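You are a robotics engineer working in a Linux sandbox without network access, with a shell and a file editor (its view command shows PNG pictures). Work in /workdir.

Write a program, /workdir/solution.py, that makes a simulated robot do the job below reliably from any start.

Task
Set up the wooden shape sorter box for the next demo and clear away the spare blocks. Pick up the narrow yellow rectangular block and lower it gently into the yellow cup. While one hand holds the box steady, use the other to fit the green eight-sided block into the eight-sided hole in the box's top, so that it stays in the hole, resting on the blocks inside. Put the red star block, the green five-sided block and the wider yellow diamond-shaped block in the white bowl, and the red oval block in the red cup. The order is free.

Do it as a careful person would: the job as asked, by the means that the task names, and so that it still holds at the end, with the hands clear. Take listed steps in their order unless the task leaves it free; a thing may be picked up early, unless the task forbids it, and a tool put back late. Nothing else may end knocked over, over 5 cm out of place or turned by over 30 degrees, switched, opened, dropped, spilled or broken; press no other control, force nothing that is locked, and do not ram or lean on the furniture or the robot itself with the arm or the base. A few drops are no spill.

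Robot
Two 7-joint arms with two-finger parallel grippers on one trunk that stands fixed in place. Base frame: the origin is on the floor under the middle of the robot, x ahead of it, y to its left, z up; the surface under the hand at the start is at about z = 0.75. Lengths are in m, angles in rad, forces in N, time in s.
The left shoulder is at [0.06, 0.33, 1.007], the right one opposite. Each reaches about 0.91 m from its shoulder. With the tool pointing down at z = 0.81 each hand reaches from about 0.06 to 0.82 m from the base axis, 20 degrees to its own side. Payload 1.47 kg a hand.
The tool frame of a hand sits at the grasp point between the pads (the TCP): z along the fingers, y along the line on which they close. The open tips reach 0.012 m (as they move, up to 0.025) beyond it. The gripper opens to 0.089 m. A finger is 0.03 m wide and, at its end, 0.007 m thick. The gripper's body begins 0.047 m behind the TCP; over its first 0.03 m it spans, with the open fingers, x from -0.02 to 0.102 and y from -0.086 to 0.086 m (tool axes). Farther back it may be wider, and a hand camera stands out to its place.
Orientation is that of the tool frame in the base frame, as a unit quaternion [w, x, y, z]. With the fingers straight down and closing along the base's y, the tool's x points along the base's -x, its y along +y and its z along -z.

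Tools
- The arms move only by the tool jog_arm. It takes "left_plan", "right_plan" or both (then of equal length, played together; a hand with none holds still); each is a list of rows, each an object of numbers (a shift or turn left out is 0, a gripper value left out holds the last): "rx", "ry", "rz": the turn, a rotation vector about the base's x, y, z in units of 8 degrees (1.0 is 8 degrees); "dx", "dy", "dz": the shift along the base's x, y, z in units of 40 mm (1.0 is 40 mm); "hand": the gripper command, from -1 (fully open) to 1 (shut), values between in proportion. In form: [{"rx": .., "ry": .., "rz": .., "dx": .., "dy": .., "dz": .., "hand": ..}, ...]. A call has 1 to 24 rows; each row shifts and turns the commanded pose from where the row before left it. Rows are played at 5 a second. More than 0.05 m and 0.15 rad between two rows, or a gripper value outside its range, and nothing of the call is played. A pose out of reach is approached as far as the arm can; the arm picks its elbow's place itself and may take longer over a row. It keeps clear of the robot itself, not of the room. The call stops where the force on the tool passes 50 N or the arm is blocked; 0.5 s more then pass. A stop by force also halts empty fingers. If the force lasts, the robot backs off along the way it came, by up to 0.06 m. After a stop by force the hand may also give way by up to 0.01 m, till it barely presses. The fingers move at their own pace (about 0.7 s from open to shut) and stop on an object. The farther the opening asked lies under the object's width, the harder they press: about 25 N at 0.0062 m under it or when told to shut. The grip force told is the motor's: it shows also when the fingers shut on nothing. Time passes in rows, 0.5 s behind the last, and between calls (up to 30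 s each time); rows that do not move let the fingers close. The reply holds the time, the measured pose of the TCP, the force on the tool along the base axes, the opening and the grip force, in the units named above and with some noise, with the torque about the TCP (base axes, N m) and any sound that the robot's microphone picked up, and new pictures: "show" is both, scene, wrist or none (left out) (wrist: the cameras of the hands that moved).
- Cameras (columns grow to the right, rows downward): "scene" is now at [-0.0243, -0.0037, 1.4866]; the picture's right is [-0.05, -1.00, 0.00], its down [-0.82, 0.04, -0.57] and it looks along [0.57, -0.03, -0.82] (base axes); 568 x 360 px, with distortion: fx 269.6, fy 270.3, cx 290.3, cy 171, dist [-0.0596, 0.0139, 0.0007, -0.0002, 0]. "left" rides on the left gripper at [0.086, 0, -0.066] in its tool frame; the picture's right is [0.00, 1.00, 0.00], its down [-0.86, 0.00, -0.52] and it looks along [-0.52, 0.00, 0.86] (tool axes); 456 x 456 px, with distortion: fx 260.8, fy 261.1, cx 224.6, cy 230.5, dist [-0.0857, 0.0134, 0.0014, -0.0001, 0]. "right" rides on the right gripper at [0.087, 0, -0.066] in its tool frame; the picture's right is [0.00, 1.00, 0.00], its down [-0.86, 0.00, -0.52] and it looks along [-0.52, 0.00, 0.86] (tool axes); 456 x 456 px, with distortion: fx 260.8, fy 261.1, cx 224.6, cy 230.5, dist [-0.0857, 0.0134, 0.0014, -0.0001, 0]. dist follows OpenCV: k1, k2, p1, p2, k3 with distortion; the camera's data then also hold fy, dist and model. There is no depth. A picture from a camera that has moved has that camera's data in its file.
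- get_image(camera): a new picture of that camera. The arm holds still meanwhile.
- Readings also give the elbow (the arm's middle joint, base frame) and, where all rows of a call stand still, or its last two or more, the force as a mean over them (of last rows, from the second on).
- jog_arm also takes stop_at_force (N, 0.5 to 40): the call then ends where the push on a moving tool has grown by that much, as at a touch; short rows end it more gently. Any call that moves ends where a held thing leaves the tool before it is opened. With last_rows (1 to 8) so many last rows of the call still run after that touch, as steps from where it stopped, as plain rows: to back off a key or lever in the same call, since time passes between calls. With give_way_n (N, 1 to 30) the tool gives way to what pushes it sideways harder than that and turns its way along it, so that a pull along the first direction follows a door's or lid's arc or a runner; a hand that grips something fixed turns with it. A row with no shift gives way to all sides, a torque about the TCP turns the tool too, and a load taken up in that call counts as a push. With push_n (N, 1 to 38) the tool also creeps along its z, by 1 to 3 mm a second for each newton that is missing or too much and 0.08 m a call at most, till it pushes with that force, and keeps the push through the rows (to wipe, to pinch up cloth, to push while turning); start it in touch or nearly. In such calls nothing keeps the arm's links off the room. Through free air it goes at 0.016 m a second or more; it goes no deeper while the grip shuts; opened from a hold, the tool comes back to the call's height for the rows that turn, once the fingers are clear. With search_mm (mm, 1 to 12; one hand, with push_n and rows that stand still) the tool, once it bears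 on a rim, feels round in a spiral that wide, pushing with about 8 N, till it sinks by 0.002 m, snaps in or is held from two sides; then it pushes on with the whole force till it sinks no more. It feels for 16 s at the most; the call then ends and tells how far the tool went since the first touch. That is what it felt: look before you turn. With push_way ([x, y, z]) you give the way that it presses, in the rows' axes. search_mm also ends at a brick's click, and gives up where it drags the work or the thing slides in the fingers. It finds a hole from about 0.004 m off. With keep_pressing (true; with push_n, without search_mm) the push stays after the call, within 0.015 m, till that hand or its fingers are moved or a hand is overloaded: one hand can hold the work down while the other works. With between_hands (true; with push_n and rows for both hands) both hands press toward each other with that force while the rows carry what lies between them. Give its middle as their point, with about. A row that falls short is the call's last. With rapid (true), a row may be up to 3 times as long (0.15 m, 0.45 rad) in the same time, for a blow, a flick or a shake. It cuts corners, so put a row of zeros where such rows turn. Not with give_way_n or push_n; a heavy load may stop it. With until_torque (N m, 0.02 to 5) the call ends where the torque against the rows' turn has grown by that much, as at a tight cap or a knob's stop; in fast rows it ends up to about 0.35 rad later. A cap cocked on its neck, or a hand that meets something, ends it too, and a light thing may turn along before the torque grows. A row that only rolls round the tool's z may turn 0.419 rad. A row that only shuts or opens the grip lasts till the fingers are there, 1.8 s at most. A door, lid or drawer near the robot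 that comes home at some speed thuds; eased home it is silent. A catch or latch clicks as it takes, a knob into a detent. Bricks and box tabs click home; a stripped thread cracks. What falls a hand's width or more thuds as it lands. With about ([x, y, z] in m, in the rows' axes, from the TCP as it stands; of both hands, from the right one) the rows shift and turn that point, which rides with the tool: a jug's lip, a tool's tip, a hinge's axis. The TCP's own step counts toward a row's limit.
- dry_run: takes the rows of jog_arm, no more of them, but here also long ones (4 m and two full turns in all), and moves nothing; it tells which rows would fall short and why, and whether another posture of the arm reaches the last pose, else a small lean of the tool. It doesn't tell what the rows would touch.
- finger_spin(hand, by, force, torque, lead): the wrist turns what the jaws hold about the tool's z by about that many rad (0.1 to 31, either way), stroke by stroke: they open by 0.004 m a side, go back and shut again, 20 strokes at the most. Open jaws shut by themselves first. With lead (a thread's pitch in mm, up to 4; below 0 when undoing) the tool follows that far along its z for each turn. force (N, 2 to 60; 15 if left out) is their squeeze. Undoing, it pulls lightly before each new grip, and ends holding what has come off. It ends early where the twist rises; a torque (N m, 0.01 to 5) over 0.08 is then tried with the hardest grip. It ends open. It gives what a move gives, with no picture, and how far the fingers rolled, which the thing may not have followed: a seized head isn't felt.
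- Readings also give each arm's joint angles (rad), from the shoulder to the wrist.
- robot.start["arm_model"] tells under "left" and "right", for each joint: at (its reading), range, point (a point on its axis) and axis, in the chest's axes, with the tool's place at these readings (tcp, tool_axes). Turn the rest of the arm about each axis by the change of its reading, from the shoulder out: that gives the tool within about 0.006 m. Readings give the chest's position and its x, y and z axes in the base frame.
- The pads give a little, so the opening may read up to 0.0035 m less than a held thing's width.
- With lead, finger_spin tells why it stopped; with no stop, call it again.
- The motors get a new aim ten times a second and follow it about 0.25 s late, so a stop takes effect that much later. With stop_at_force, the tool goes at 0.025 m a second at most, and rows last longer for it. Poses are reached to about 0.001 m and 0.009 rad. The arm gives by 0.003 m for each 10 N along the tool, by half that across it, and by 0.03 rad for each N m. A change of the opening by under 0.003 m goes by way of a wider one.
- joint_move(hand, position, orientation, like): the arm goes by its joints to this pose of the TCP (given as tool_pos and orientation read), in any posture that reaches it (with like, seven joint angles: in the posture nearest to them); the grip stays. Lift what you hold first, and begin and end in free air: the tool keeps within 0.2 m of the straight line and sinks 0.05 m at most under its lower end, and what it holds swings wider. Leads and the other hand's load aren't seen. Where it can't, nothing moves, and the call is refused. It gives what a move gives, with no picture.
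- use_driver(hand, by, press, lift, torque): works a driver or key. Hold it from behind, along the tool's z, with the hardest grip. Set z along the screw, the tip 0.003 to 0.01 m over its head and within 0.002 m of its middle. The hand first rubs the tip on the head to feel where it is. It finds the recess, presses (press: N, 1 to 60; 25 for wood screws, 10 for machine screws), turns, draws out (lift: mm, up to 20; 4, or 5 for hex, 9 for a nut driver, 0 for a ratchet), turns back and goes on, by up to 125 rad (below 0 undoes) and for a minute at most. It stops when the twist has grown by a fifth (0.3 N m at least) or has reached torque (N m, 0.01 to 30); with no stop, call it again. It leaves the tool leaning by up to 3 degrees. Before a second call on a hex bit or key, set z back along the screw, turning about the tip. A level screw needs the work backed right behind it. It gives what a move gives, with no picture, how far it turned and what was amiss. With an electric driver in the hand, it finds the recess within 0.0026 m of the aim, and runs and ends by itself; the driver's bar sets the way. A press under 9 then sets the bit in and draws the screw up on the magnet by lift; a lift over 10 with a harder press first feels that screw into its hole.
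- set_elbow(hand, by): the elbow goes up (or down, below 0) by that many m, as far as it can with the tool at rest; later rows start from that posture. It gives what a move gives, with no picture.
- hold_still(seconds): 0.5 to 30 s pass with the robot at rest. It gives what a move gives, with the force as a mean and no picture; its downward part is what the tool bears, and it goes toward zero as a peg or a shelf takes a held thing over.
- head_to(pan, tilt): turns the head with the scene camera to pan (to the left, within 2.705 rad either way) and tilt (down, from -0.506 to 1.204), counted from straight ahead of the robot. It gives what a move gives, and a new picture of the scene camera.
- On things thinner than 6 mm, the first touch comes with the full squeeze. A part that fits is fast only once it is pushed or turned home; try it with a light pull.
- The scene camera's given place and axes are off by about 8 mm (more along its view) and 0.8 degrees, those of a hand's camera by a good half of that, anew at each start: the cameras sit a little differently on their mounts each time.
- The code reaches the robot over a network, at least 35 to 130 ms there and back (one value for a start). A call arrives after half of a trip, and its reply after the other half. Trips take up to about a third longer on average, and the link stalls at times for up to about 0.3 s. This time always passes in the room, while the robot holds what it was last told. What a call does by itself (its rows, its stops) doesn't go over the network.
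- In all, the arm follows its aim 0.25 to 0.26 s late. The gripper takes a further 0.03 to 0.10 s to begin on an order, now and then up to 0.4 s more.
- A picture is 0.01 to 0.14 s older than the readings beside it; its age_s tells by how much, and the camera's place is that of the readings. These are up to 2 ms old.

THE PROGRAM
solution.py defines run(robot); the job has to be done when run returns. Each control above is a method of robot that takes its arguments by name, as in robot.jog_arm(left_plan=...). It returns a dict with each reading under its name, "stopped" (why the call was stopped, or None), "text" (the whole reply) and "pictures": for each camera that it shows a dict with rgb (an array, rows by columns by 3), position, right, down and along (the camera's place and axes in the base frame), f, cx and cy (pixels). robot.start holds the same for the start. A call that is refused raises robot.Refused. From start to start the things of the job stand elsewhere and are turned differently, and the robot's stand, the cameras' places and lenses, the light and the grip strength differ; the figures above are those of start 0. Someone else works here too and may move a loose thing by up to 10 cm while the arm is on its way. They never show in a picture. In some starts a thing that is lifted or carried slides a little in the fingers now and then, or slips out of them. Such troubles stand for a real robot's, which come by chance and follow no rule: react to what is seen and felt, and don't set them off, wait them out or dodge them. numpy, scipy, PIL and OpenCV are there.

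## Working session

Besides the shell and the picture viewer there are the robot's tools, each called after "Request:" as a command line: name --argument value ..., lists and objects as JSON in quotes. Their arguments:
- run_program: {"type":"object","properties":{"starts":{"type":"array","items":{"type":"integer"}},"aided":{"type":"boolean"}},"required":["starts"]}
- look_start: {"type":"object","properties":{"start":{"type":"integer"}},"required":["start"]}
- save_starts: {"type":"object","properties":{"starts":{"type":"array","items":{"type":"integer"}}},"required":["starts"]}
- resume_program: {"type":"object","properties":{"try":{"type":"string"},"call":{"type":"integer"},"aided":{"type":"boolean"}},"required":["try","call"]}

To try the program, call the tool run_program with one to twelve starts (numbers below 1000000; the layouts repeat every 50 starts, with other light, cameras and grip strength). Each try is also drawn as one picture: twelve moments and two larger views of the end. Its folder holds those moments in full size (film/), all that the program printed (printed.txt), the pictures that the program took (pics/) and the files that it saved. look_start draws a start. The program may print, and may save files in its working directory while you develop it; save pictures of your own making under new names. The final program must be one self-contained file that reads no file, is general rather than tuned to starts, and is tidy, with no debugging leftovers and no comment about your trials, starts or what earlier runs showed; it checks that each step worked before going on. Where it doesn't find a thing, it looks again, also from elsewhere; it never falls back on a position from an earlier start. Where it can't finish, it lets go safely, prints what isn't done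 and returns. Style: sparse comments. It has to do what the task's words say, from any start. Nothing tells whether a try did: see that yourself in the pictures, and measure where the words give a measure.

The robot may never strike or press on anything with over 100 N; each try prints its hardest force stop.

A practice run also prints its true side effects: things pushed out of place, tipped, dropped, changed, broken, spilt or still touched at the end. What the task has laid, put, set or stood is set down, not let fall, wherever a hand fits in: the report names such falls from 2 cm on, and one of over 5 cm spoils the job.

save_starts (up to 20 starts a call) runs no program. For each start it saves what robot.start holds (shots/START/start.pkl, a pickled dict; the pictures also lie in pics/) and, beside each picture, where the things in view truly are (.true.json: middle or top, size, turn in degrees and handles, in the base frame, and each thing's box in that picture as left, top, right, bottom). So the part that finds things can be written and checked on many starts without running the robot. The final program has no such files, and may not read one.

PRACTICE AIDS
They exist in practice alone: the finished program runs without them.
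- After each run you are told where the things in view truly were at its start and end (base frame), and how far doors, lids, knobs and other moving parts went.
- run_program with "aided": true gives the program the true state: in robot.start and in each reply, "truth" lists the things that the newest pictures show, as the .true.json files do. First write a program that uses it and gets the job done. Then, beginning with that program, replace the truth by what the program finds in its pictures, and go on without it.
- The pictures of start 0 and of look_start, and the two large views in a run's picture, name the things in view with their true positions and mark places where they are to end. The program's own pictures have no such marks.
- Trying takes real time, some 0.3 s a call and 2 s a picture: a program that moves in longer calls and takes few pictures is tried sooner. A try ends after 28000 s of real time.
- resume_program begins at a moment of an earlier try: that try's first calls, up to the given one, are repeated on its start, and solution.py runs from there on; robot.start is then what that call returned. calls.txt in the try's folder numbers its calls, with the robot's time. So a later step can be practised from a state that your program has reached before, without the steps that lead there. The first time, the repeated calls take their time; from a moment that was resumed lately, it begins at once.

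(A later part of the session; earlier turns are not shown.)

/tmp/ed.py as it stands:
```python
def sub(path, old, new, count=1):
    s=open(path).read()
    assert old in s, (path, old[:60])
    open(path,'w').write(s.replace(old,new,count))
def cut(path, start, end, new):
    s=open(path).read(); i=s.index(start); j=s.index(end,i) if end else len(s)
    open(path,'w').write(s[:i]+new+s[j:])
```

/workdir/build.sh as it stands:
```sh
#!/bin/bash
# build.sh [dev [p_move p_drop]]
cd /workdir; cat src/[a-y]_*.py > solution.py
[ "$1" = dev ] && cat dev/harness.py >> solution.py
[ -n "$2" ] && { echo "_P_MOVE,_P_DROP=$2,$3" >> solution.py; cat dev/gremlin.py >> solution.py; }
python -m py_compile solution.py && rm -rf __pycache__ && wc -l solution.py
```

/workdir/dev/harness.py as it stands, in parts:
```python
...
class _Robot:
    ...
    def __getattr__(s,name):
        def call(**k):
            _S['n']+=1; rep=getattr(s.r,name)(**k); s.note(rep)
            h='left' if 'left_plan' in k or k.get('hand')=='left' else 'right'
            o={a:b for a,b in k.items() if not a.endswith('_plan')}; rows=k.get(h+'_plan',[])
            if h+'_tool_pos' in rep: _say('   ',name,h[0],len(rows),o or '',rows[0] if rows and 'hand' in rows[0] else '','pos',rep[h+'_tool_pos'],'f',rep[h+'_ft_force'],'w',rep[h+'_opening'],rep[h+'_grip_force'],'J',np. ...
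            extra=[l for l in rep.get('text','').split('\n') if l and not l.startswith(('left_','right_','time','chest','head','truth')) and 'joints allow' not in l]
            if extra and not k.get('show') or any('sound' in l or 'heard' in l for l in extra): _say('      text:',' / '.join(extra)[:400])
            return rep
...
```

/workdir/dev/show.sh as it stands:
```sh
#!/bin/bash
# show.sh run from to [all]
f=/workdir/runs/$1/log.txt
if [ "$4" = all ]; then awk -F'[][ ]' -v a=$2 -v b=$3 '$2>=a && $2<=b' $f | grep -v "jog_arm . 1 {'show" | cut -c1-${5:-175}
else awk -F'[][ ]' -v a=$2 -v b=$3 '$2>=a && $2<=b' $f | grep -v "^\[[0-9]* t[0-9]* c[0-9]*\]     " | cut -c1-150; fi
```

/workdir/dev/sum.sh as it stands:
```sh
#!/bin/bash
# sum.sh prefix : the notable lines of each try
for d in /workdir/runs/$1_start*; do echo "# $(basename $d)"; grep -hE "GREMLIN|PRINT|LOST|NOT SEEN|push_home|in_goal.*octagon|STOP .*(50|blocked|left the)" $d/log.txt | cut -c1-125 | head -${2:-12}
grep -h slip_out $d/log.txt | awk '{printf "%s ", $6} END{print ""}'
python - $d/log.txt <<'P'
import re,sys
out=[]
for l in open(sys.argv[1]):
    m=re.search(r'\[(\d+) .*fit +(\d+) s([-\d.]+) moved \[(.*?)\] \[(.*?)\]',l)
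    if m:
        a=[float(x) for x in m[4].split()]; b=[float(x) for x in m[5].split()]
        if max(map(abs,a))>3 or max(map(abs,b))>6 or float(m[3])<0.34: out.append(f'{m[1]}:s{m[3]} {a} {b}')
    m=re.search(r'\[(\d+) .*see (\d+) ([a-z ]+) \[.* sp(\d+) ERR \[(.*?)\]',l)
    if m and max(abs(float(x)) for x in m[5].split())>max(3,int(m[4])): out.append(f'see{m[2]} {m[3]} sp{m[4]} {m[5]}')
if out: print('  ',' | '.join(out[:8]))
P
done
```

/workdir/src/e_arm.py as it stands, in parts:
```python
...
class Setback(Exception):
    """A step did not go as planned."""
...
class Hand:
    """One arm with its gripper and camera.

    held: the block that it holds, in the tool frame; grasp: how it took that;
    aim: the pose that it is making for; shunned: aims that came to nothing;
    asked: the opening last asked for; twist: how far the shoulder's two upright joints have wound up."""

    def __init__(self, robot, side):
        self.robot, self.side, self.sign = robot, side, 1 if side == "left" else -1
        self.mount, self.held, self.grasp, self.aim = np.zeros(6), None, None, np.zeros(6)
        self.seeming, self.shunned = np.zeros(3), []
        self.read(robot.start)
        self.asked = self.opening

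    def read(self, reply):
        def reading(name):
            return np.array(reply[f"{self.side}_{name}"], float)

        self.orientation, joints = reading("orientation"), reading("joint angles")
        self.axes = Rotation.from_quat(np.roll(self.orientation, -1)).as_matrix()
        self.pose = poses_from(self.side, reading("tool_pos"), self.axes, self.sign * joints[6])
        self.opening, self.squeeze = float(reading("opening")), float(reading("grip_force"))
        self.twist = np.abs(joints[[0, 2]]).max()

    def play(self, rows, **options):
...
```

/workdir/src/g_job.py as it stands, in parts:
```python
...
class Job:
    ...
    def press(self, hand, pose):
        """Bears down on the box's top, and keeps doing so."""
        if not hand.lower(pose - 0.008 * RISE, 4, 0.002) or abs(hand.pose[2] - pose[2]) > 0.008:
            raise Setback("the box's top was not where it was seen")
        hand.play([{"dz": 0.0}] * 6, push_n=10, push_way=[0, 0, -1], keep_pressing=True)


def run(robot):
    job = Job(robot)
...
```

Request:
run_program --starts '[137,138,139,100,101,102,103,104,105,106]' --aided true

```text
start 137: the program ran to its end; ended at 349 s after 186 calls; force stops 0; side effects: none; picture: runs/022_start137/film.png
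truly, at the start (base frame, m): rectangle block middle [0.597, 0.04, 0.913], turned -118.0 degrees; cup yellow top [0.756, -0.132, 0.754], turned -47.0 degrees; shape sorter box middle [0.639, 0.069, 0.821], turned -102.0 degrees; octagon block middle [0.503, 0.145, 0.77], turned -69.0 degrees; octagon hole top [0.614, 0.102, 0.886], turned -102.0 degrees; star block middle [0.389, -0.106, 0.77], turned 154.0 degrees; bowl top [0.479, -0.415, 0.757], turned -32.0 degrees; pentagon block middle [0.635, -0.183, 0.77], turned -61.0 degrees; diamond block middle [0.512, -0.174, 0.77], turned -44.0 degrees; oval block middle [0.578, -0.273, 0.77], turned 73.0 degrees; cup red top [0.723, -0.361, 0.754], turned -166.0 degrees; clover block middle [0.605, 0.103, 0.839], turned -12.0 degrees
truly, at the end (base frame, m): rectangle block middle [0.757, -0.131, 0.774], turned -60.0 degrees; cup yellow top [0.756, -0.132, 0.754], turned -47.0 degrees; shape sorter box middle [0.639, 0.069, 0.821], turned -102.0 degrees; octagon block middle [0.615, 0.102, 0.876], turned 123.0 degrees; octagon hole top [0.614, 0.102, 0.886], turned -102.0 degrees; star block middle [0.46, -0.428, 0.781], turned -15.0 degrees; bowl top [0.476, -0.415, 0.757], turned -34.0 degrees; pentagon block middle [0.458, -0.389, 0.788], turned 76.0 degrees; diamond block middle [0.49, -0.407, 0.777], turned -81.0 degrees; oval block middle [0.724, -0.358, 0.774], turned 105.0 degrees; cup red top [0.723, -0.36, 0.754], turned -166.0 degrees; bowl middle [0.476, -0.415, 0.778], turned -34.0 degrees; round peg middle [0.579, -0.59, 0.784], turned -90.0 degrees
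truly, parts that move: sliding lid slides from 0 (shut) to 120 (open) mm: -0 at the start, -0 to -0 on the way, -0 at the end

start 138: the program ran to its end; ended at 364 s after 187 calls; force stops 0; side effects: none; picture: runs/022_start138/film.png
truly, at the start (base frame, m): rectangle block middle [0.551, 0.147, 0.913], turned -161.0 degrees; cup yellow top [0.454, -0.189, 0.754], turned -121.0 degrees; shape sorter box middle [0.601, 0.139, 0.821], turned -145.0 degrees; octagon block middle [0.308, 0.088, 0.77], turned -168.0 degrees; octagon hole top [0.606, 0.181, 0.886], turned -145.0 degrees; star block middle [0.327, 0.152, 0.77], turned 108.0 degrees; bowl top [0.415, -0.372, 0.757], turned -72.0 degrees; pentagon block middle [0.472, 0.004, 0.77], turned -163.0 degrees; diamond block middle [0.345, -0.097, 0.77], turned 133.0 degrees; oval block middle [0.545, -0.176, 0.77], turned 144.0 degrees; cup red top [0.685, -0.238, 0.754], turned -66.0 degrees; nesting cup middle [0.454, -0.189, 0.78], turned -121.0 degrees; sliding lid middle [0.651, 0.173, 0.829], slid to -0.0 (shut 0.0, open 0.12); bowl middle [0.415, -0.372, 0.778], turned -72.0 degrees; trapezoid block middle [0.656, 0.125, 0.779], turned 35.0 degrees
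truly, at the end (base frame, m): rectangle block middle [0.453, -0.19, 0.774], turned -121.0 degrees; cup yellow top [0.454, -0.19, 0.754], turned -121.0 degrees; shape sorter box middle [0.601, 0.139, 0.821], turned -145.0 degrees; octagon block middle [0.606, 0.18, 0.876], turned -100.0 degrees; octagon hole top [0.606, 0.181, 0.886], turned -145.0 degrees; star block middle [0.393, -0.383, 0.782], turned 36.0 degrees; bowl top [0.411, -0.371, 0.757], turned -71.0 degrees; pentagon block middle [0.396, -0.344, 0.787], turned -5.0 degrees; diamond block middle [0.427, -0.369, 0.777], turned 120.0 degrees; oval block middle [0.688, -0.24, 0.774], turned 103.0 degrees; round peg middle [0.399, -0.54, 0.784], turned -90.0 degrees; square peg middle [0.399, -0.59, 0.784], turned -90.0 degrees; hexagonal peg middle [0.399, -0.64, 0.784], turned -90.0 degrees; sorting tray middle [0.364, -0.6, 0.762], turned -90.0 degrees; bowl middle [0.411, -0.371, 0.778], turned -71.0 degrees
truly, parts that move: sliding lid slides from 0 (shut) to 120 (open) mm: -0 at the start, -0 to -0 on the way, -0 at the end; controller turret turns from 0 (shut) to -50 (open) degrees: 0 at the start, 0 to 0 on the way, 0 at the end

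start 139: the program ran to its end; ended at 346 s after 186 calls; force stops 0; side effects: none; picture: runs/022_start139/film.png
truly, at the start (base frame, m): rectangle block middle [0.341, 0.117, 0.913], turned 131.0 degrees; cup yellow top [0.584, -0.005, 0.754], turned 87.0 degrees; shape sorter box middle [0.352, 0.068, 0.821], turned 146.0 degrees; octagon block middle [0.563, 0.298, 0.77], turned 133.0 degrees; octagon hole top [0.393, 0.079, 0.886], turned 146.0 degrees; star block middle [0.506, -0.003, 0.77], turned -153.0 degrees; bowl top [0.518, -0.385, 0.757], turned -12.0 degrees; pentagon block middle [0.404, -0.119, 0.77], turned 55.0 degrees; diamond block middle [0.318, -0.177, 0.77], turned 82.0 degrees; oval block middle [0.596, -0.104, 0.77], turned 103.0 degrees; clover block middle [0.396, 0.087, 0.839], turned -124.0 degrees; sliding lid middle [0.403, 0.034, 0.829], slid to -0.0 (shut 0.0, open 0.12); hexagon block middle [0.396, 0.087, 0.805], turned 146.0 degrees; parallelogram block middle [0.351, 0.12, 0.779], turned 150.0 degrees; square block middle [0.396, 0.087, 0.774], turned 146.0 degrees; triangle block middle [0.299, 0.052, 0.779], turned -180.0 degrees
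truly, at the end (base frame, m): rectangle block middle [0.585, -0.005, 0.774], turned 120.0 degrees; shape sorter box middle [0.352, 0.068, 0.821], turned 146.0 degrees; octagon block middle [0.392, 0.079, 0.876], turned 147.0 degrees; octagon hole top [0.393, 0.079, 0.886], turned 146.0 degrees; star block middle [0.501, -0.366, 0.782], turned 116.0 degrees; bowl top [0.512, -0.384, 0.757], turned -10.0 degrees; pentagon block middle [0.491, -0.403, 0.785], turned 73.0 degrees; diamond block middle [0.528, -0.391, 0.779], turned 47.0 degrees; oval block middle [0.701, -0.079, 0.774], turned 118.0 degrees; round peg middle [0.435, -0.531, 0.784], turned -90.0 degrees; square peg middle [0.435, -0.581, 0.784], turned -90.0 degrees; hexagonal peg middle [0.435, -0.631, 0.784], turned -90.0 degrees; sorting tray middle [0.4, -0.591, 0.762], turned -90.0 degrees; bowl middle [0.512, -0.384, 0.778], turned -10.0 degrees
truly, parts that move: sliding lid slides from 0 (shut) to 120 (open) mm: -0 at the start, -0 to -0 on the way, -0 at the end

start 100: the program ran to its end; ended at 391 s after 196 calls; force stops 0; side effects: none; picture: runs/022_start100/film.png
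truly, at the start (base frame, m): rectangle block middle [0.572, 0.198, 0.913], turned 89.0 degrees; cup yellow top [0.754, 0.095, 0.754], turned 77.0 degrees; shape sorter box middle [0.548, 0.154, 0.821], turned 105.0 degrees; octagon block middle [0.419, 0.263, 0.77], turned -121.0 degrees; octagon hole top [0.586, 0.135, 0.886], turned 105.0 degrees; star block middle [0.352, 0.132, 0.77], turned -105.0 degrees; bowl top [0.453, -0.363, 0.757], turned 168.0 degrees; pentagon block middle [0.363, -0.008, 0.77], turned -133.0 degrees; diamond block middle [0.402, -0.103, 0.77], turned -57.0 degrees; oval block middle [0.576, -0.105, 0.77], turned -137.0 degrees; sliding lid middle [0.563, 0.095, 0.829], slid to -0.0 (shut 0.0, open 0.12); trapezoid block middle [0.517, 0.107, 0.779], turned -75.0 degrees; clover block middle [0.593, 0.139, 0.839], turned -165.0 degrees
truly, at the end (base frame, m): rectangle block middle [0.755, 0.095, 0.774], turned 76.0 degrees; cup yellow top [0.754, 0.095, 0.754], turned 77.0 degrees; shape sorter box middle [0.548, 0.154, 0.821], turned 105.0 degrees; octagon block middle [0.584, 0.135, 0.876], turned 150.0 degrees; octagon hole top [0.586, 0.135, 0.886], turned 105.0 degrees; star block middle [0.459, -0.33, 0.784], turned 71.0 degrees; bowl top [0.445, -0.355, 0.757], turned 170.0 degrees; pentagon block middle [0.418, -0.344, 0.786], turned 107.0 degrees; diamond block middle [0.442, -0.37, 0.777], turned -175.0 degrees; oval block middle [0.695, -0.061, 0.774], turned -62.0 degrees; round peg middle [0.485, -0.509, 0.784], turned -90.0 degrees; square peg middle [0.485, -0.559, 0.784], turned -90.0 degrees; sorting tray middle [0.45, -0.569, 0.762], turned -90.0 degrees; hexagonal peg middle [0.485, -0.609, 0.784], turned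 -90.0 degrees; bowl middle [0.445, -0.355, 0.778], turned 170.0 degrees
truly, parts that move: sliding lid slides from 0 (shut) to 120 (open) mm: -0 at the start, -0 to -0 on the way, -0 at the end

start 101: the program ran to its end; ended at 419 s after 215 calls; force stops 0; side effects: none; picture: runs/022_start101/film.png
truly, at the start (base frame, m): rectangle block middle [0.572, 0.067, 0.913], turned 58.0 degrees; cup yellow top [0.684, -0.046, 0.754], turned -122.0 degrees; shape sorter box middle [0.528, 0.042, 0.821], turned 73.0 degrees; octagon block middle [0.348, 0.236, 0.77], turned 126.0 degrees; octagon hole top [0.55, 0.006, 0.886], turned 73.0 degrees; star block middle [0.35, 0.112, 0.77], turned 116.0 degrees; bowl top [0.397, -0.397, 0.757], turned 92.0 degrees; pentagon block middle [0.561, -0.344, 0.77], turned 81.0 degrees; diamond block middle [0.527, -0.169, 0.77], turned 162.0 degrees; oval block middle [0.686, 0.059, 0.77], turned -24.0 degrees; cup red top [0.439, -0.123, 0.754], turned -102.0 degrees; sliding lid middle [0.51, -0.016, 0.829], slid to -0.0 (shut 0.0, open 0.12); clover block middle [0.559, 0.005, 0.839], turned 163.0 degrees; triangle block middle [0.498, 0.088, 0.779], turned 107.0 degrees; trapezoid block middle [0.477, 0.018, 0.779], turned -107.0 degrees; hexagon block middle [0.559, 0.005, 0.805], turned 73.0 degrees
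truly, at the end (base frame, m): rectangle block middle [0.685, -0.045, 0.774], turned 105.0 degrees; shape sorter box middle [0.528, 0.042, 0.821], turned 73.0 degrees; octagon block middle [0.549, 0.007, 0.876], turned 28.0 degrees; octagon hole top [0.55, 0.006, 0.886], turned 73.0 degrees; star block middle [0.385, -0.424, 0.783], turned 160.0 degrees; bowl top [0.389, -0.401, 0.757], turned 89.0 degrees; pentagon block middle [0.36, -0.392, 0.787], turned 58.0 degrees; diamond block middle [0.398, -0.388, 0.777], turned 159.0 degrees; oval block middle [0.441, -0.125, 0.774], turned -75.0 degrees; cup red top [0.44, -0.125, 0.754], turned -103.0 degrees; round peg middle [0.418, -0.54, 0.784], turned -90.0 degrees; square peg middle [0.418, -0.59, 0.784], turned -90.0 degrees; bowl middle [0.389, -0.401, 0.778], turned 89.0 degrees; hexagonal peg middle [0.418, -0.64, 0.784], turned -90.0 degrees; sorting tray middle [0.383, -0.6, 0.762], turned -90.0 degrees
truly, parts that move: sliding lid slides from 0 (shut) to 120 (open) mm: -0 at the start, -0 to -0 on the way, -0 at the end

start 102: the program ran to its end; ended at 351 s after 189 calls; force stops 0; side effects: none; picture: runs/022_start102/film.png
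truly, at the start (base frame, m): rectangle block middle [0.725, 0.238, 0.913], turned 110.0 degrees; cup yellow top [0.743, 0.013, 0.754], turned 173.0 degrees; shape sorter box middle [0.718, 0.188, 0.821], turned 126.0 degrees; octagon block middle [0.395, 0.308, 0.77], turned -111.0 degrees; octagon hole top [0.76, 0.184, 0.886], turned 126.0 degrees; star block middle [0.457, 0.009, 0.77], turned 105.0 degrees; bowl top [0.433, -0.37, 0.757], turned -12.0 degrees; pentagon block middle [0.575, -0.359, 0.77], turned 167.0 degrees; diamond block middle [0.341, -0.149, 0.77], turned 39.0 degrees; oval block middle [0.475, 0.192, 0.77], turned -66.0 degrees; bowl middle [0.433, -0.37, 0.778], turned -12.0 degrees
truly, at the end (base frame, m): rectangle block middle [0.746, 0.015, 0.774], turned 92.0 degrees; cup yellow top [0.743, 0.014, 0.754], turned 173.0 degrees; shape sorter box middle [0.718, 0.188, 0.821], turned 126.0 degrees; octagon block middle [0.759, 0.184, 0.876], turned -144.0 degrees; octagon hole top [0.76, 0.184, 0.886], turned 126.0 degrees; star block middle [0.445, -0.386, 0.78], turned 6.0 degrees; bowl top [0.437, -0.371, 0.757], turned -13.0 degrees; pentagon block middle [0.464, -0.349, 0.792], turned -145.0 degrees; diamond block middle [0.425, -0.359, 0.778], turned 14.0 degrees; oval block middle [0.666, -0.324, 0.774], turned -90.0 degrees; cup red top [0.665, -0.324, 0.754], turned -15.0 degrees; round peg middle [0.485, -0.534, 0.784], turned -90.0 degrees; bowl middle [0.437, -0.371, 0.778], turned -13.0 degrees; square peg middle [0.485, -0.584, 0.784], turned -90.0 degrees; sorting tray middle [0.45, -0.594, 0.762], turned -90.0 degrees; hexagonal peg middle [0.485, -0.634, 0.784], turned -90.0 degrees
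truly, parts that move: sliding lid slides from 0 (shut) to 120 (open) mm: -0 at the start, -0 to -0 on the way, -0 at the end

start 103: the program ran to its end; ended at 345 s after 183 calls; force stops 0; side effects: none; picture: runs/022_start103/film.png
truly, at the start (base frame, m): rectangle block middle [0.676, 0.159, 0.913], turned 121.0 degrees; cup yellow top [0.697, -0.287, 0.754], turned -140.0 degrees; shape sorter box middle [0.679, 0.108, 0.821], turned 137.0 degrees; octagon block middle [0.294, 0.121, 0.77], turned 88.0 degrees; octagon hole top [0.721, 0.112, 0.886], turned 137.0 degrees; star block middle [0.646, -0.184, 0.77], turned 91.0 degrees; bowl top [0.457, -0.383, 0.757], turned 48.0 degrees; pentagon block middle [0.385, -0.141, 0.77], turned -80.0 degrees; diamond block middle [0.328, -0.226, 0.77], turned -149.0 degrees; oval block middle [0.524, -0.059, 0.77], turned 79.0 degrees; round power plug middle [0.618, 0.471, 0.771], turned -100.0 degrees; network plug middle [0.622, 0.447, 0.776], turned -100.0 degrees; controller turret middle [0.784, 0.442, 0.944], turned to 0.0 degrees (shut 0.0, open -50.0); bowl middle [0.457, -0.383, 0.778], turned 48.0 degrees
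truly, at the end (base frame, m): rectangle block middle [0.697, -0.287, 0.774], turned 30.0 degrees; cup yellow top [0.697, -0.287, 0.754], turned -140.0 degrees; shape sorter box middle [0.679, 0.108, 0.821], turned 137.0 degrees; octagon block middle [0.72, 0.112, 0.876], turned -133.0 degrees; octagon hole top [0.721, 0.112, 0.886], turned 137.0 degrees; star block middle [0.432, -0.364, 0.783], turned 45.0 degrees; bowl top [0.446, -0.383, 0.757], turned 48.0 degrees; pentagon block middle [0.424, -0.399, 0.787], turned -57.0 degrees; diamond block middle [0.46, -0.391, 0.778], turned -97.0 degrees; oval block middle [0.625, -0.425, 0.774], turned 0.0 degrees; cup red top [0.624, -0.425, 0.754], turned -162.0 degrees; bowl middle [0.446, -0.383, 0.778], turned 48.0 degrees; round peg middle [0.479, -0.59, 0.784], turned -90.0 degrees; square peg middle [0.479, -0.64, 0.784], turned -90.0 degrees; sorting tray middle [0.444, -0.65, 0.762], turned -90.0 degrees; hexagonal peg middle [0.479, -0.69, 0.784], turned -90.0 degrees
truly, parts that move: controller turret turns from 0 (shut) to -50 (open) degrees: 0 at the start, 0 to 0 on the way, 0 at the end; sliding lid slides from 0 (shut) to 120 (open) mm: -0 at the start, -0 to -0 on the way, -0 at the end

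start 104: the program ran to its end; ended at 370 s after 198 calls; force stops 0; side effects: none; picture: runs/022_start104/film.png
truly, at the start (base frame, m): rectangle block middle [0.502, 0.18, 0.913], turned 162.0 degrees; cup yellow top [0.68, -0.013, 0.754], turned 40.0 degrees; shape sorter box middle [0.537, 0.144, 0.821], turned 177.0 degrees; octagon block middle [0.656, 0.242, 0.77], turned 8.0 degrees; octagon hole top [0.566, 0.174, 0.886], turned 177.0 degrees; star block middle [0.415, 0.119, 0.77], turned 121.0 degrees; bowl top [0.481, -0.334, 0.757], turned -170.0 degrees; pentagon block middle [0.563, -0.135, 0.77], turned 101.0 degrees; diamond block middle [0.327, 0.031, 0.77], turned 83.0 degrees; oval block middle [0.427, -0.115, 0.77], turned 126.0 degrees; cup red top [0.626, -0.264, 0.754], turned 1.0 degrees; clover block middle [0.565, 0.183, 0.839], turned -93.0 degrees; triangle block middle [0.499, 0.103, 0.779], turned -149.0 degrees; sliding lid middle [0.598, 0.141, 0.829], slid to -0.0 (shut 0.0, open 0.12); trapezoid block middle [0.572, 0.1, 0.779], turned -3.0 degrees
truly, at the end (base frame, m): rectangle block middle [0.679, -0.013, 0.774], turned 119.0 degrees; cup yellow top [0.68, -0.013, 0.754], turned 40.0 degrees; shape sorter box middle [0.537, 0.144, 0.821], turned 177.0 degrees; octagon block middle [0.566, 0.173, 0.876], turned 42.0 degrees; octagon hole top [0.566, 0.174, 0.886], turned 177.0 degrees; star block middle [0.481, -0.301, 0.782], turned 58.0 degrees; bowl top [0.475, -0.324, 0.757], turned -177.0 degrees; pentagon block middle [0.445, -0.316, 0.788], turned 87.0 degrees; diamond block middle [0.475, -0.34, 0.778], turned 10.0 degrees; oval block middle [0.624, -0.263, 0.774], turned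 90.0 degrees; cup red top [0.626, -0.264, 0.754], turned 1.0 degrees; round peg middle [0.489, -0.49, 0.784], turned -90.0 degrees; square peg middle [0.489, -0.54, 0.784], turned -90.0 degrees; sorting tray middle [0.454, -0.55, 0.762], turned -90.0 degrees; hexagonal peg middle [0.489, -0.59, 0.784], turned -90.0 degrees; bowl middle [0.475, -0.324, 0.778], turned -177.0 degrees
truly, parts that move: sliding lid slides from 0 (shut) to 120 (open) mm: -0 at the start, -0 to -0 on the way, -0 at the end

start 105: the program ran to its end; ended at 368 s after 189 calls; force stops 0; side effects: none; picture: runs/022_start105/film.png
truly, at the start (base frame, m): rectangle block middle [0.487, 0.231, 0.913], turned 177.0 degrees; cup yellow top [0.695, 0.039, 0.754], turned 64.0 degrees; shape sorter box middle [0.531, 0.205, 0.821], turned -167.0 degrees; octagon block middle [0.403, 0.139, 0.77], turned 90.0 degrees; octagon hole top [0.551, 0.242, 0.886], turned -167.0 degrees; star block middle [0.421, -0.049, 0.77], turned 147.0 degrees; bowl top [0.395, -0.338, 0.757], turned 172.0 degrees; pentagon block middle [0.442, -0.128, 0.77], turned -68.0 degrees; diamond block middle [0.507, -0.02, 0.77], turned 170.0 degrees; oval block middle [0.444, -0.211, 0.77], turned -155.0 degrees; cup red top [0.733, -0.221, 0.754], turned 159.0 degrees; clover block middle [0.548, 0.25, 0.839], turned -77.0 degrees; sliding lid middle [0.591, 0.218, 0.829], slid to -0.0 (shut 0.0, open 0.12); bowl middle [0.395, -0.338, 0.778], turned 172.0 degrees; trapezoid block middle [0.577, 0.172, 0.779], turned 13.0 degrees
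truly, at the end (base frame, m): rectangle block middle [0.693, 0.038, 0.774], turned -120.0 degrees; cup yellow top [0.694, 0.038, 0.754], turned 64.0 degrees; shape sorter box middle [0.531, 0.205, 0.821], turned -167.0 degrees; octagon block middle [0.551, 0.242, 0.876], turned -71.0 degrees; octagon hole top [0.551, 0.242, 0.886], turned -167.0 degrees; star block middle [0.386, -0.358, 0.782], turned 2.0 degrees; bowl top [0.392, -0.34, 0.757], turned 174.0 degrees; pentagon block middle [0.363, -0.332, 0.786], turned 176.0 degrees; diamond block middle [0.403, -0.329, 0.777], turned 157.0 degrees; oval block middle [0.732, -0.224, 0.774], turned -76.0 degrees; cup red top [0.734, -0.223, 0.754], turned 159.0 degrees; round peg middle [0.439, -0.54, 0.784], turned -90.0 degrees; square peg middle [0.439, -0.59, 0.784], turned -90.0 degrees; sorting tray middle [0.404, -0.6, 0.762], turned -90.0 degrees; hexagonal peg middle [0.439, -0.64, 0.784], turned -90.0 degrees; bowl middle [0.392, -0.34, 0.778], turned 174.0 degrees
truly, parts that move: sliding lid slides from 0 (shut) to 120 (open) mm: -0 at the start, -0 to -0 on the way, -0 at the end

start 106: the program ran to its end; ended at 353 s after 195 calls; force stops 0; side effects: none; picture: runs/022_start106/film.png
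truly, at the start (base frame, m): rectangle block middle [0.614, 0.144, 0.913], turned 85.0 degrees; cup yellow top [0.755, -0.082, 0.754], turned -45.0 degrees; shape sorter box middle [0.587, 0.101, 0.821], turned 101.0 degrees; octagon block middle [0.489, 0.27, 0.77], turned 93.0 degrees; octagon hole top [0.623, 0.08, 0.886], turned 101.0 degrees; star block middle [0.36, 0.186, 0.77], turned -109.0 degrees; bowl top [0.386, -0.369, 0.757], turned -125.0 degrees; pentagon block middle [0.45, -0.113, 0.77], turned -23.0 degrees; diamond block middle [0.582, -0.115, 0.77], turned -10.0 degrees; oval block middle [0.397, -0.041, 0.77], turned -138.0 degrees; cup red top [0.601, -0.385, 0.754], turned 98.0 degrees; round power plug middle [0.668, 0.521, 0.771], turned -100.0 degrees; network plug middle [0.672, 0.497, 0.776], turned -100.0 degrees; controller turret middle [0.834, 0.492, 0.944], turned to 0.0 degrees (shut 0.0, open -50.0)
truly, at the end (base frame, m): rectangle block middle [0.756, -0.083, 0.774], turned 120.0 degrees; cup yellow top [0.755, -0.082, 0.754], turned -45.0 degrees; shape sorter box middle [0.587, 0.101, 0.821], turned 101.0 degrees; octagon block middle [0.623, 0.08, 0.876], turned 101.0 degrees; octagon hole top [0.623, 0.08, 0.886], turned 101.0 degrees; star block middle [0.361, -0.39, 0.782], turned 59.0 degrees; bowl top [0.382, -0.38, 0.757], turned -124.0 degrees; pentagon block middle [0.4, -0.406, 0.788], turned -113.0 degrees; diamond block middle [0.392, -0.369, 0.777], turned -55.0 degrees; oval block middle [0.603, -0.386, 0.774], turned -121.0 degrees; cup red top [0.601, -0.385, 0.754], turned 98.0 degrees; round peg middle [0.422, -0.54, 0.784], turned -90.0 degrees; square peg middle [0.422, -0.59, 0.784], turned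 -90.0 degrees; bowl middle [0.382, -0.38, 0.778], turned -124.0 degrees; hexagonal peg middle [0.422, -0.64, 0.784], turned -90.0 degrees; sorting tray middle [0.387, -0.6, 0.762], turned -90.0 degrees
truly, parts that move: controller turret turns from 0 (shut) to -50 (open) degrees: 0 at the start, 0 to 0 on the way, 0 at the end; sliding lid slides from 0 (shut) to 120 (open) mm: -0 at the start, -0 to -0 on the way, -0 at the end
```

```bash
cd /workdir && cat dev/j1.py; python dev/j1.py 022 2>&1 | tail; dev/sum.sh 022 6; dev/show.sh 022_start105 150 200 all 200 | grep -v " see \| held \| fit " | sed -E 's/J \[.*el [0-9.]+//' | tail -42
```

```text
import pickle,os,sys,json,numpy as np
for run in sorted(os.listdir('/workdir/runs')):
    if run[:3] not in sys.argv[1:] or not os.path.exists(f'/workdir/runs/{run}/log.pkl'): continue
    L=pickle.load(open(f'/workdir/runs/{run}/log.pkl','rb')); n=int(run.split('start')[1])
    prev={}
    for cam in('scene','left','right'):
        f=[x for x in os.listdir(f'/workdir/shots/{n}/pics') if cam in x and 'true' in x]
        if f:
            T=json.load(open(f'/workdir/shots/{n}/pics/{f[0]}')); T=T['things'] if isinstance(T,dict) else T
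            for t in T: prev[t['name']+('_top' if 'top' in t else '')]=np.array(t.get('centre',t.get('top')))
    touched=set(); out=[]
    for e in L:
        if e['held']: touched.add(e['held']+' block')
        for k,t in (e['truth'] or {}).items():
            c=np.array(t.get('centre',t.get('top')))
            if k in prev and 'nesting' not in k and k not in touched and np.linalg.norm(c-prev[k])>0.015: out.append(f"n{e['n']} {k} {np.round(c-prev[k],3)}")
            prev[k]=c
    print(run,out[:6])
Traceback (most recent call last):
  File "/workdir/dev/j1.py", line 7, in <module>
    f=[x for x in os.listdir(f'/workdir/shots/{n}/pics') if cam in x and 'true' in x]
                  ~~~~~~~~~~^^^^^^^^^^^^^^^^^^^^^^^^^^^^
FileNotFoundError: [Errno 2] No such file or directory: '/workdir/shots/100/pics'
# 022_start100
[192 t378 c57]  in_goal 49 octagon [0.585 0.135 0.877] s0.72 sp3 ERR [1.3 0.2 1. ] -0 tilt 0/1
s0.76 s0.60 s0.88 s0.49 
   88:s0.71 [0.1, 0.4, 4.4] [0.3, -0.7, 0.3] | 113:s0.53 [-4.1, -0.2, -3.0] [0.4, 2.3, 2.3]
# 022_start101
[203 t393 c69]   see 51 yellow cup LOST
[212 t408 c70]  in_goal 53 octagon [0.55  0.007 0.877] s0.57 sp4 ERR [ 1.2 -0.1  1. ] 0 tilt 0/1
s0.97 s0.60 s0.94 s0.49 
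   165:s0.50 [0.1, -3.1, -0.0] [0.7, 1.4, 0.7] | 168:s0.46 [3.1, -0.4, -0.6] [0.5, -3.1, 0.2] | 192:s0.48 [0.7, -1.2, 3.5] [0.1, 2.1, -0.1]
# 022_start102
[184 t337 c49]  in_goal 46 octagon [0.759 0.184 0.877] s0.68 sp4 ERR [0.1 0.2 1. ] -1 tilt 0/2
s0.99 s0.72 s0.91 s0.47 
# 022_start103
[179 t333 c57]  in_goal 46 octagon [0.719 0.114 0.877] s0.67 sp4 ERR [-0.7  2.2  1. ] 1 tilt 0/2
s0.92 s0.71 s0.92 s0.50 
   30:s0.52 [-1.8, 0.8, 4.2] [-0.2, 5.3, 0.2] | 162:s0.62 [0.0, -1.0, 3.8] [-0.3, 0.6, 0.0]
# 022_start104
[194 t358 c58]  in_goal 46 octagon [0.567 0.174 0.877] s0.67 sp3 ERR [1.3 1.2 1. ] -1 tilt 0/0
s0.96 s0.64 s0.91 s0.47 
   see1 bowl sp12 12.5 16.5 | 31:s0.45 [-1.0, -0.3, 3.7] [0.2, 6.4, -0.5] | 113:s0.56 [2.1, -0.6, -3.5] [0.8, 3.9, -0.8]
# 022_start105
[185 t356 c54]  in_goal 46 octagon [0.552 0.244 0.877] s0.43 sp3 ERR [1.1 2.1 1. ] -8 tilt 0/3
s0.77 s0.55 s0.90 s0.49 
# 022_start106
[190 t339 c56]  in_goal 49 octagon [0.623 0.079 0.88 ] s0.57 sp4 ERR [ 0.5 -0.6  4. ] -0 tilt 0/4
s0.93 s0.69 s0.92 s0.55 
# 022_start137
[182 t337 c54]  in_goal 45 octagon [0.616 0.103 0.877] s0.64 sp3 ERR [0.7 1.3 1. ] 0 tilt 0/1
s0.89 s0.65 s0.91 s0.40 
   60:s0.32 [0.0, -0.5, 0.3] [0.9, 0.3, -0.9]
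# 022_start138
[183 t352 c57]  in_goal 46 octagon [0.607 0.18  0.877] s0.59 sp4 ERR [ 0.2 -0.2  1. ] -0 tilt 0/3
s0.87 s0.60 s0.94 s0.51 
   see1 bowl sp13 14.4 18.5
# 022_start139
[181 t331 c58]  in_goal 47 octagon [0.391 0.079 0.877] s0.73 sp3 ERR [-0.7 -0.3  1. ] -1 tilt 0/2
s0.95 s0.66 s0.86 s0.49 
   85:s0.62 [0.1, 0.3, 3.2] [-0.6, 5.7, 1.6] | 87:s0.68 [1.0, 0.0, 0.4] [-0.5, -9.7, -1.3] | 116:s0.56 [-0.2, -0.5, -4.3] [-0.1, -0.7, 0.4] | 172:s0.64 [0.7, -0.2, 4.5] [-0.2, 0.3, -0.2]
[157 t305 c49]  travel left [ 0.4    0.136  0.83  -2.329  0.138  0.145]
[158 t307 c49]     jog_arm l 4   pos [0.4021, 0.1349, 0.8311] f [0.0, -0.1, -1.0] w 0.0486 0.2  
[159 t308 c50]  grasp octagon left [ 0.401  0.136  0.8   -2.359  0.142  0.141] cost 1.7 direct True w 0.0323
[160 t309 c50]     jog_arm l 2   pos [0.4009, 0.1361, 0.8213] f [-0.5, 0.1, -0.5] w 0.0486 0.0  
[161 t311 c50]     jog_arm l 6 {'stop_at_force': 5}  pos [0.4003, 0.1369, 0.7981] f [1.0, 0.2, -0.3] w 0.0486 0.1  
[161 t311 c50]  lower (5,) False miss [-0.8  0.8 -1.8  3.2 -1.4  1.7]
[162 t312 c50]     jog_arm l 1  {'hand': 1.0} pos [0.4007, 0.137, 0.7981] f [0.0, 0.5, -1.0] w 0.0339 20.9  
[163 t313 c50]     jog_arm l 1   pos [0.4007, 0.1371, 0.7981] f [-0.3, 0.5, -0.4] w 0.0339 21.1  
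[165 t316 c50]     jog_arm l 5   pos [0.4018, 0.1352, 0.8583] f [0.1, -1.0, 0.2] w 0.0339 20.5  
[165 t316 c50]  steadying [ 0.552  0.241  0.921  0.99  -0.124 -0.177] [ 0.488  0.141  0.921 -1.047 -0.275  0.476] 1.3
[165 t316 c50]  travel left [ 0.552  0.241  1.011  0.99  -0.124 -0.177]
[166 t322 c50]     jog_arm l 24   pos [0.5061, 0.208, 1.0116] f [0.7, -0.3, -0.2] w 0.0339 21.1  
[167 t324 c50]     jog_arm l 10   pos [0.5524, 0.2425, 1.0099] f [-0.3, -0.7, -0.6] w 0.0339 20.8  
[168 t325 c51]  steadying [ 0.552  0.242  0.921  0.998 -0.098 -0.18 ] [ 0.488  0.141  0.921 -1.047 -0.275  0.476] 0.1
[169 t327 c51]     jog_arm r 1  {'hand': 1.0} pos [0.2768, -0.4997, 1.098] f [0.2, 0.2, -0.9] w 0.0001 17.2  
[170 t328 c51]     jog_arm r 1   pos [0.2768, -0.4997, 1.098] f [-1.1, 0.1, 0.8] w 0.0001 17.5  
[170 t328 c51]  travel right [ 0.488  0.141  0.946 -1.047 -0.275  0.476]
[171 t333 c51]     jog_arm r 23   pos [0.489, 0.1416, 0.9479] f [-0.5, -0.1, -1.2] w 0.0001 16.9  
[172 t334 c52] == press []
[173 t338 c52]     jog_arm r 19 {'stop_at_force': 4}  pos [0.4916, 0.1411, 0.9213] f [-0.1, -0.6, 1.8] w 0.0001 17.2  STOP stopped in row 17 (right hand): the 
[173 t338 c52]       text: stopped in row 17 (right hand): the force on the tool changed by as much as was asked; the commanded pose now lies on the row's line, as far along as the tool got
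[173 t338 c52]  lower (4, 0.002) True miss [ 3.3 -0.1  8.3 -0.9  3.3 -3.6]
[174 t340 c52]     jog_arm r 6 {'push_n': 10, 'push_way': [0, 0, -1], 'keep_pressing': True}  pos [0.4916, 0.1412, 0.9212] f [-3.2, -3.9, 8.9] w 0.0001 15.2  
[175 t342 c52]     jog_arm l 5   pos [0.5516, 0.2423, 0.9766] f [0.6, -0.4, -1.5] w 0.0339 20.9  
[177 t345 c53]     jog_arm l 4   pos [0.5523, 0.2445, 0.9558] f [-0.2, 0.2, -0.8] w 0.0339 20.6  
[179 t348 c53]     jog_arm l 5   pos [0.5517, 0.2445, 0.9428] f [-0.6, 0.3, -0.5] w 0.0339 21.1  
[180 t350 c53]     jog_arm l 8 {'stop_at_force': 5}  pos [0.5513, 0.245, 0.9368] f [0.6, -0.1, -1.0] w 0.0339 20.7  
[180 t350 c53]  lower (5, 0.001) False miss [-0.5  0.5  0.6 -1.2  1.6  2.7]
[181 t352 c53]     jog_arm l 9 {'stop_at_force': 8}  pos [0.5524, 0.244, 0.9227] f [-0.2, 0.3, -0.6] w 0.0339 20.7  
[181 t352 c53]  lower (8, 0.002) False miss [ 0.6 -0.5  0.9 -1.2  1.6  2.7]
[182 t353 c53]     jog_arm l 1  {'hand': 0.10337078651685394} pos [0.5521, 0.2438, 0.9221] f [1.0, -0.4, 0.6] w 0.0395 0.0  
[183 t354 c53]     jog_arm l 1   pos [0.5521, 0.2438, 0.922] f [-0.3, -0.3, 0.6] w 0.0395 0.0  
[184 t355 c53]     jog_arm l 4   pos [0.5524, 0.2443, 0.9627] f [-0.1, 0.2, 0.0] w 0.0395 0.0  
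[185 t356 c54]  in_goal 46 octagon [0.552 0.244 0.877] s0.43 sp3 ERR [1.1 2.1 1. ] -8 tilt 0/3
[186 t358 c54]     jog_arm r 3   pos [0.4907, 0.1398, 0.9441] f [0.4, 0.1, 0.1] w 0.0001 17.3  
[187 t359 c54]     jog_arm r 2   pos [0.4919, 0.1415, 0.9521] f [-0.2, -0.4, -0.5] w 0.0001 16.8  
[187 t359 c54] == finish []
[187 t359 c54]  travel left [0.28 0.5  1.1  0.5  0.   0.  ]
[188 t363 c54]     jog_arm l 16   pos [0.28, 0.4977, 1.0991] f [0.1, -0.4, 0.1] w 0.0395 0.1  
[188 t363 c54]  travel right [ 0.28 -0.5   1.1  -0.5   0.    0.  ]
[189 t368 c54]     jog_arm r 23   pos [0.2803, -0.5018, 1.0995] f [0.3, 0.0, 0.0] w 0.0001 17.1  
[189 t368 c54] END
```

```bash
cd /workdir && sed -i "s/int(run.split('start')\[1\])/int(run.split('start')[1])%50/" dev/j1.py && python dev/j1.py 022 2>&1 | cut -c1-200; PYTHONPATH=dev python - <<'E'
from ed import *
sub('dev/harness.py',"""'f',rep[h+'_ft_force'],'w'""","""'f',rep[h+'_ft_force'],'of',rep[('left' if h=='right' else 'right')+'_ft_force'][2],'w'""")
sub('src/e_arm.py','''        self.twist = np.abs(joints[[0, 2]]).max()
''','''        self.support, self.twist = reading("ft_force")[2], np.abs(joints[[0, 2]]).max()
''')
sub('src/e_arm.py','''    asked: the opening last asked for; twist: how far the shoulder's two upright joints have wound up."""''','''    asked: the opening last asked for; squeeze: the grip force; support: the upward force on the tool;
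    twist: how far the shoulder's two upright joints have wound up."""''')
sub('src/g_job.py','''keep_pressing=True)
''','''keep_pressing=True)
        if hand.support < 3:
            raise Setback("the hand found no hold on the box")
''')
E
./build.sh dev 0.25 0.25
```

```text
022_start100 []
022_start101 []
022_start102 []
022_start103 []
022_start104 []
022_start105 []
022_start106 []
022_start137 []
022_start138 []
022_start139 []
1761 solution.py
```

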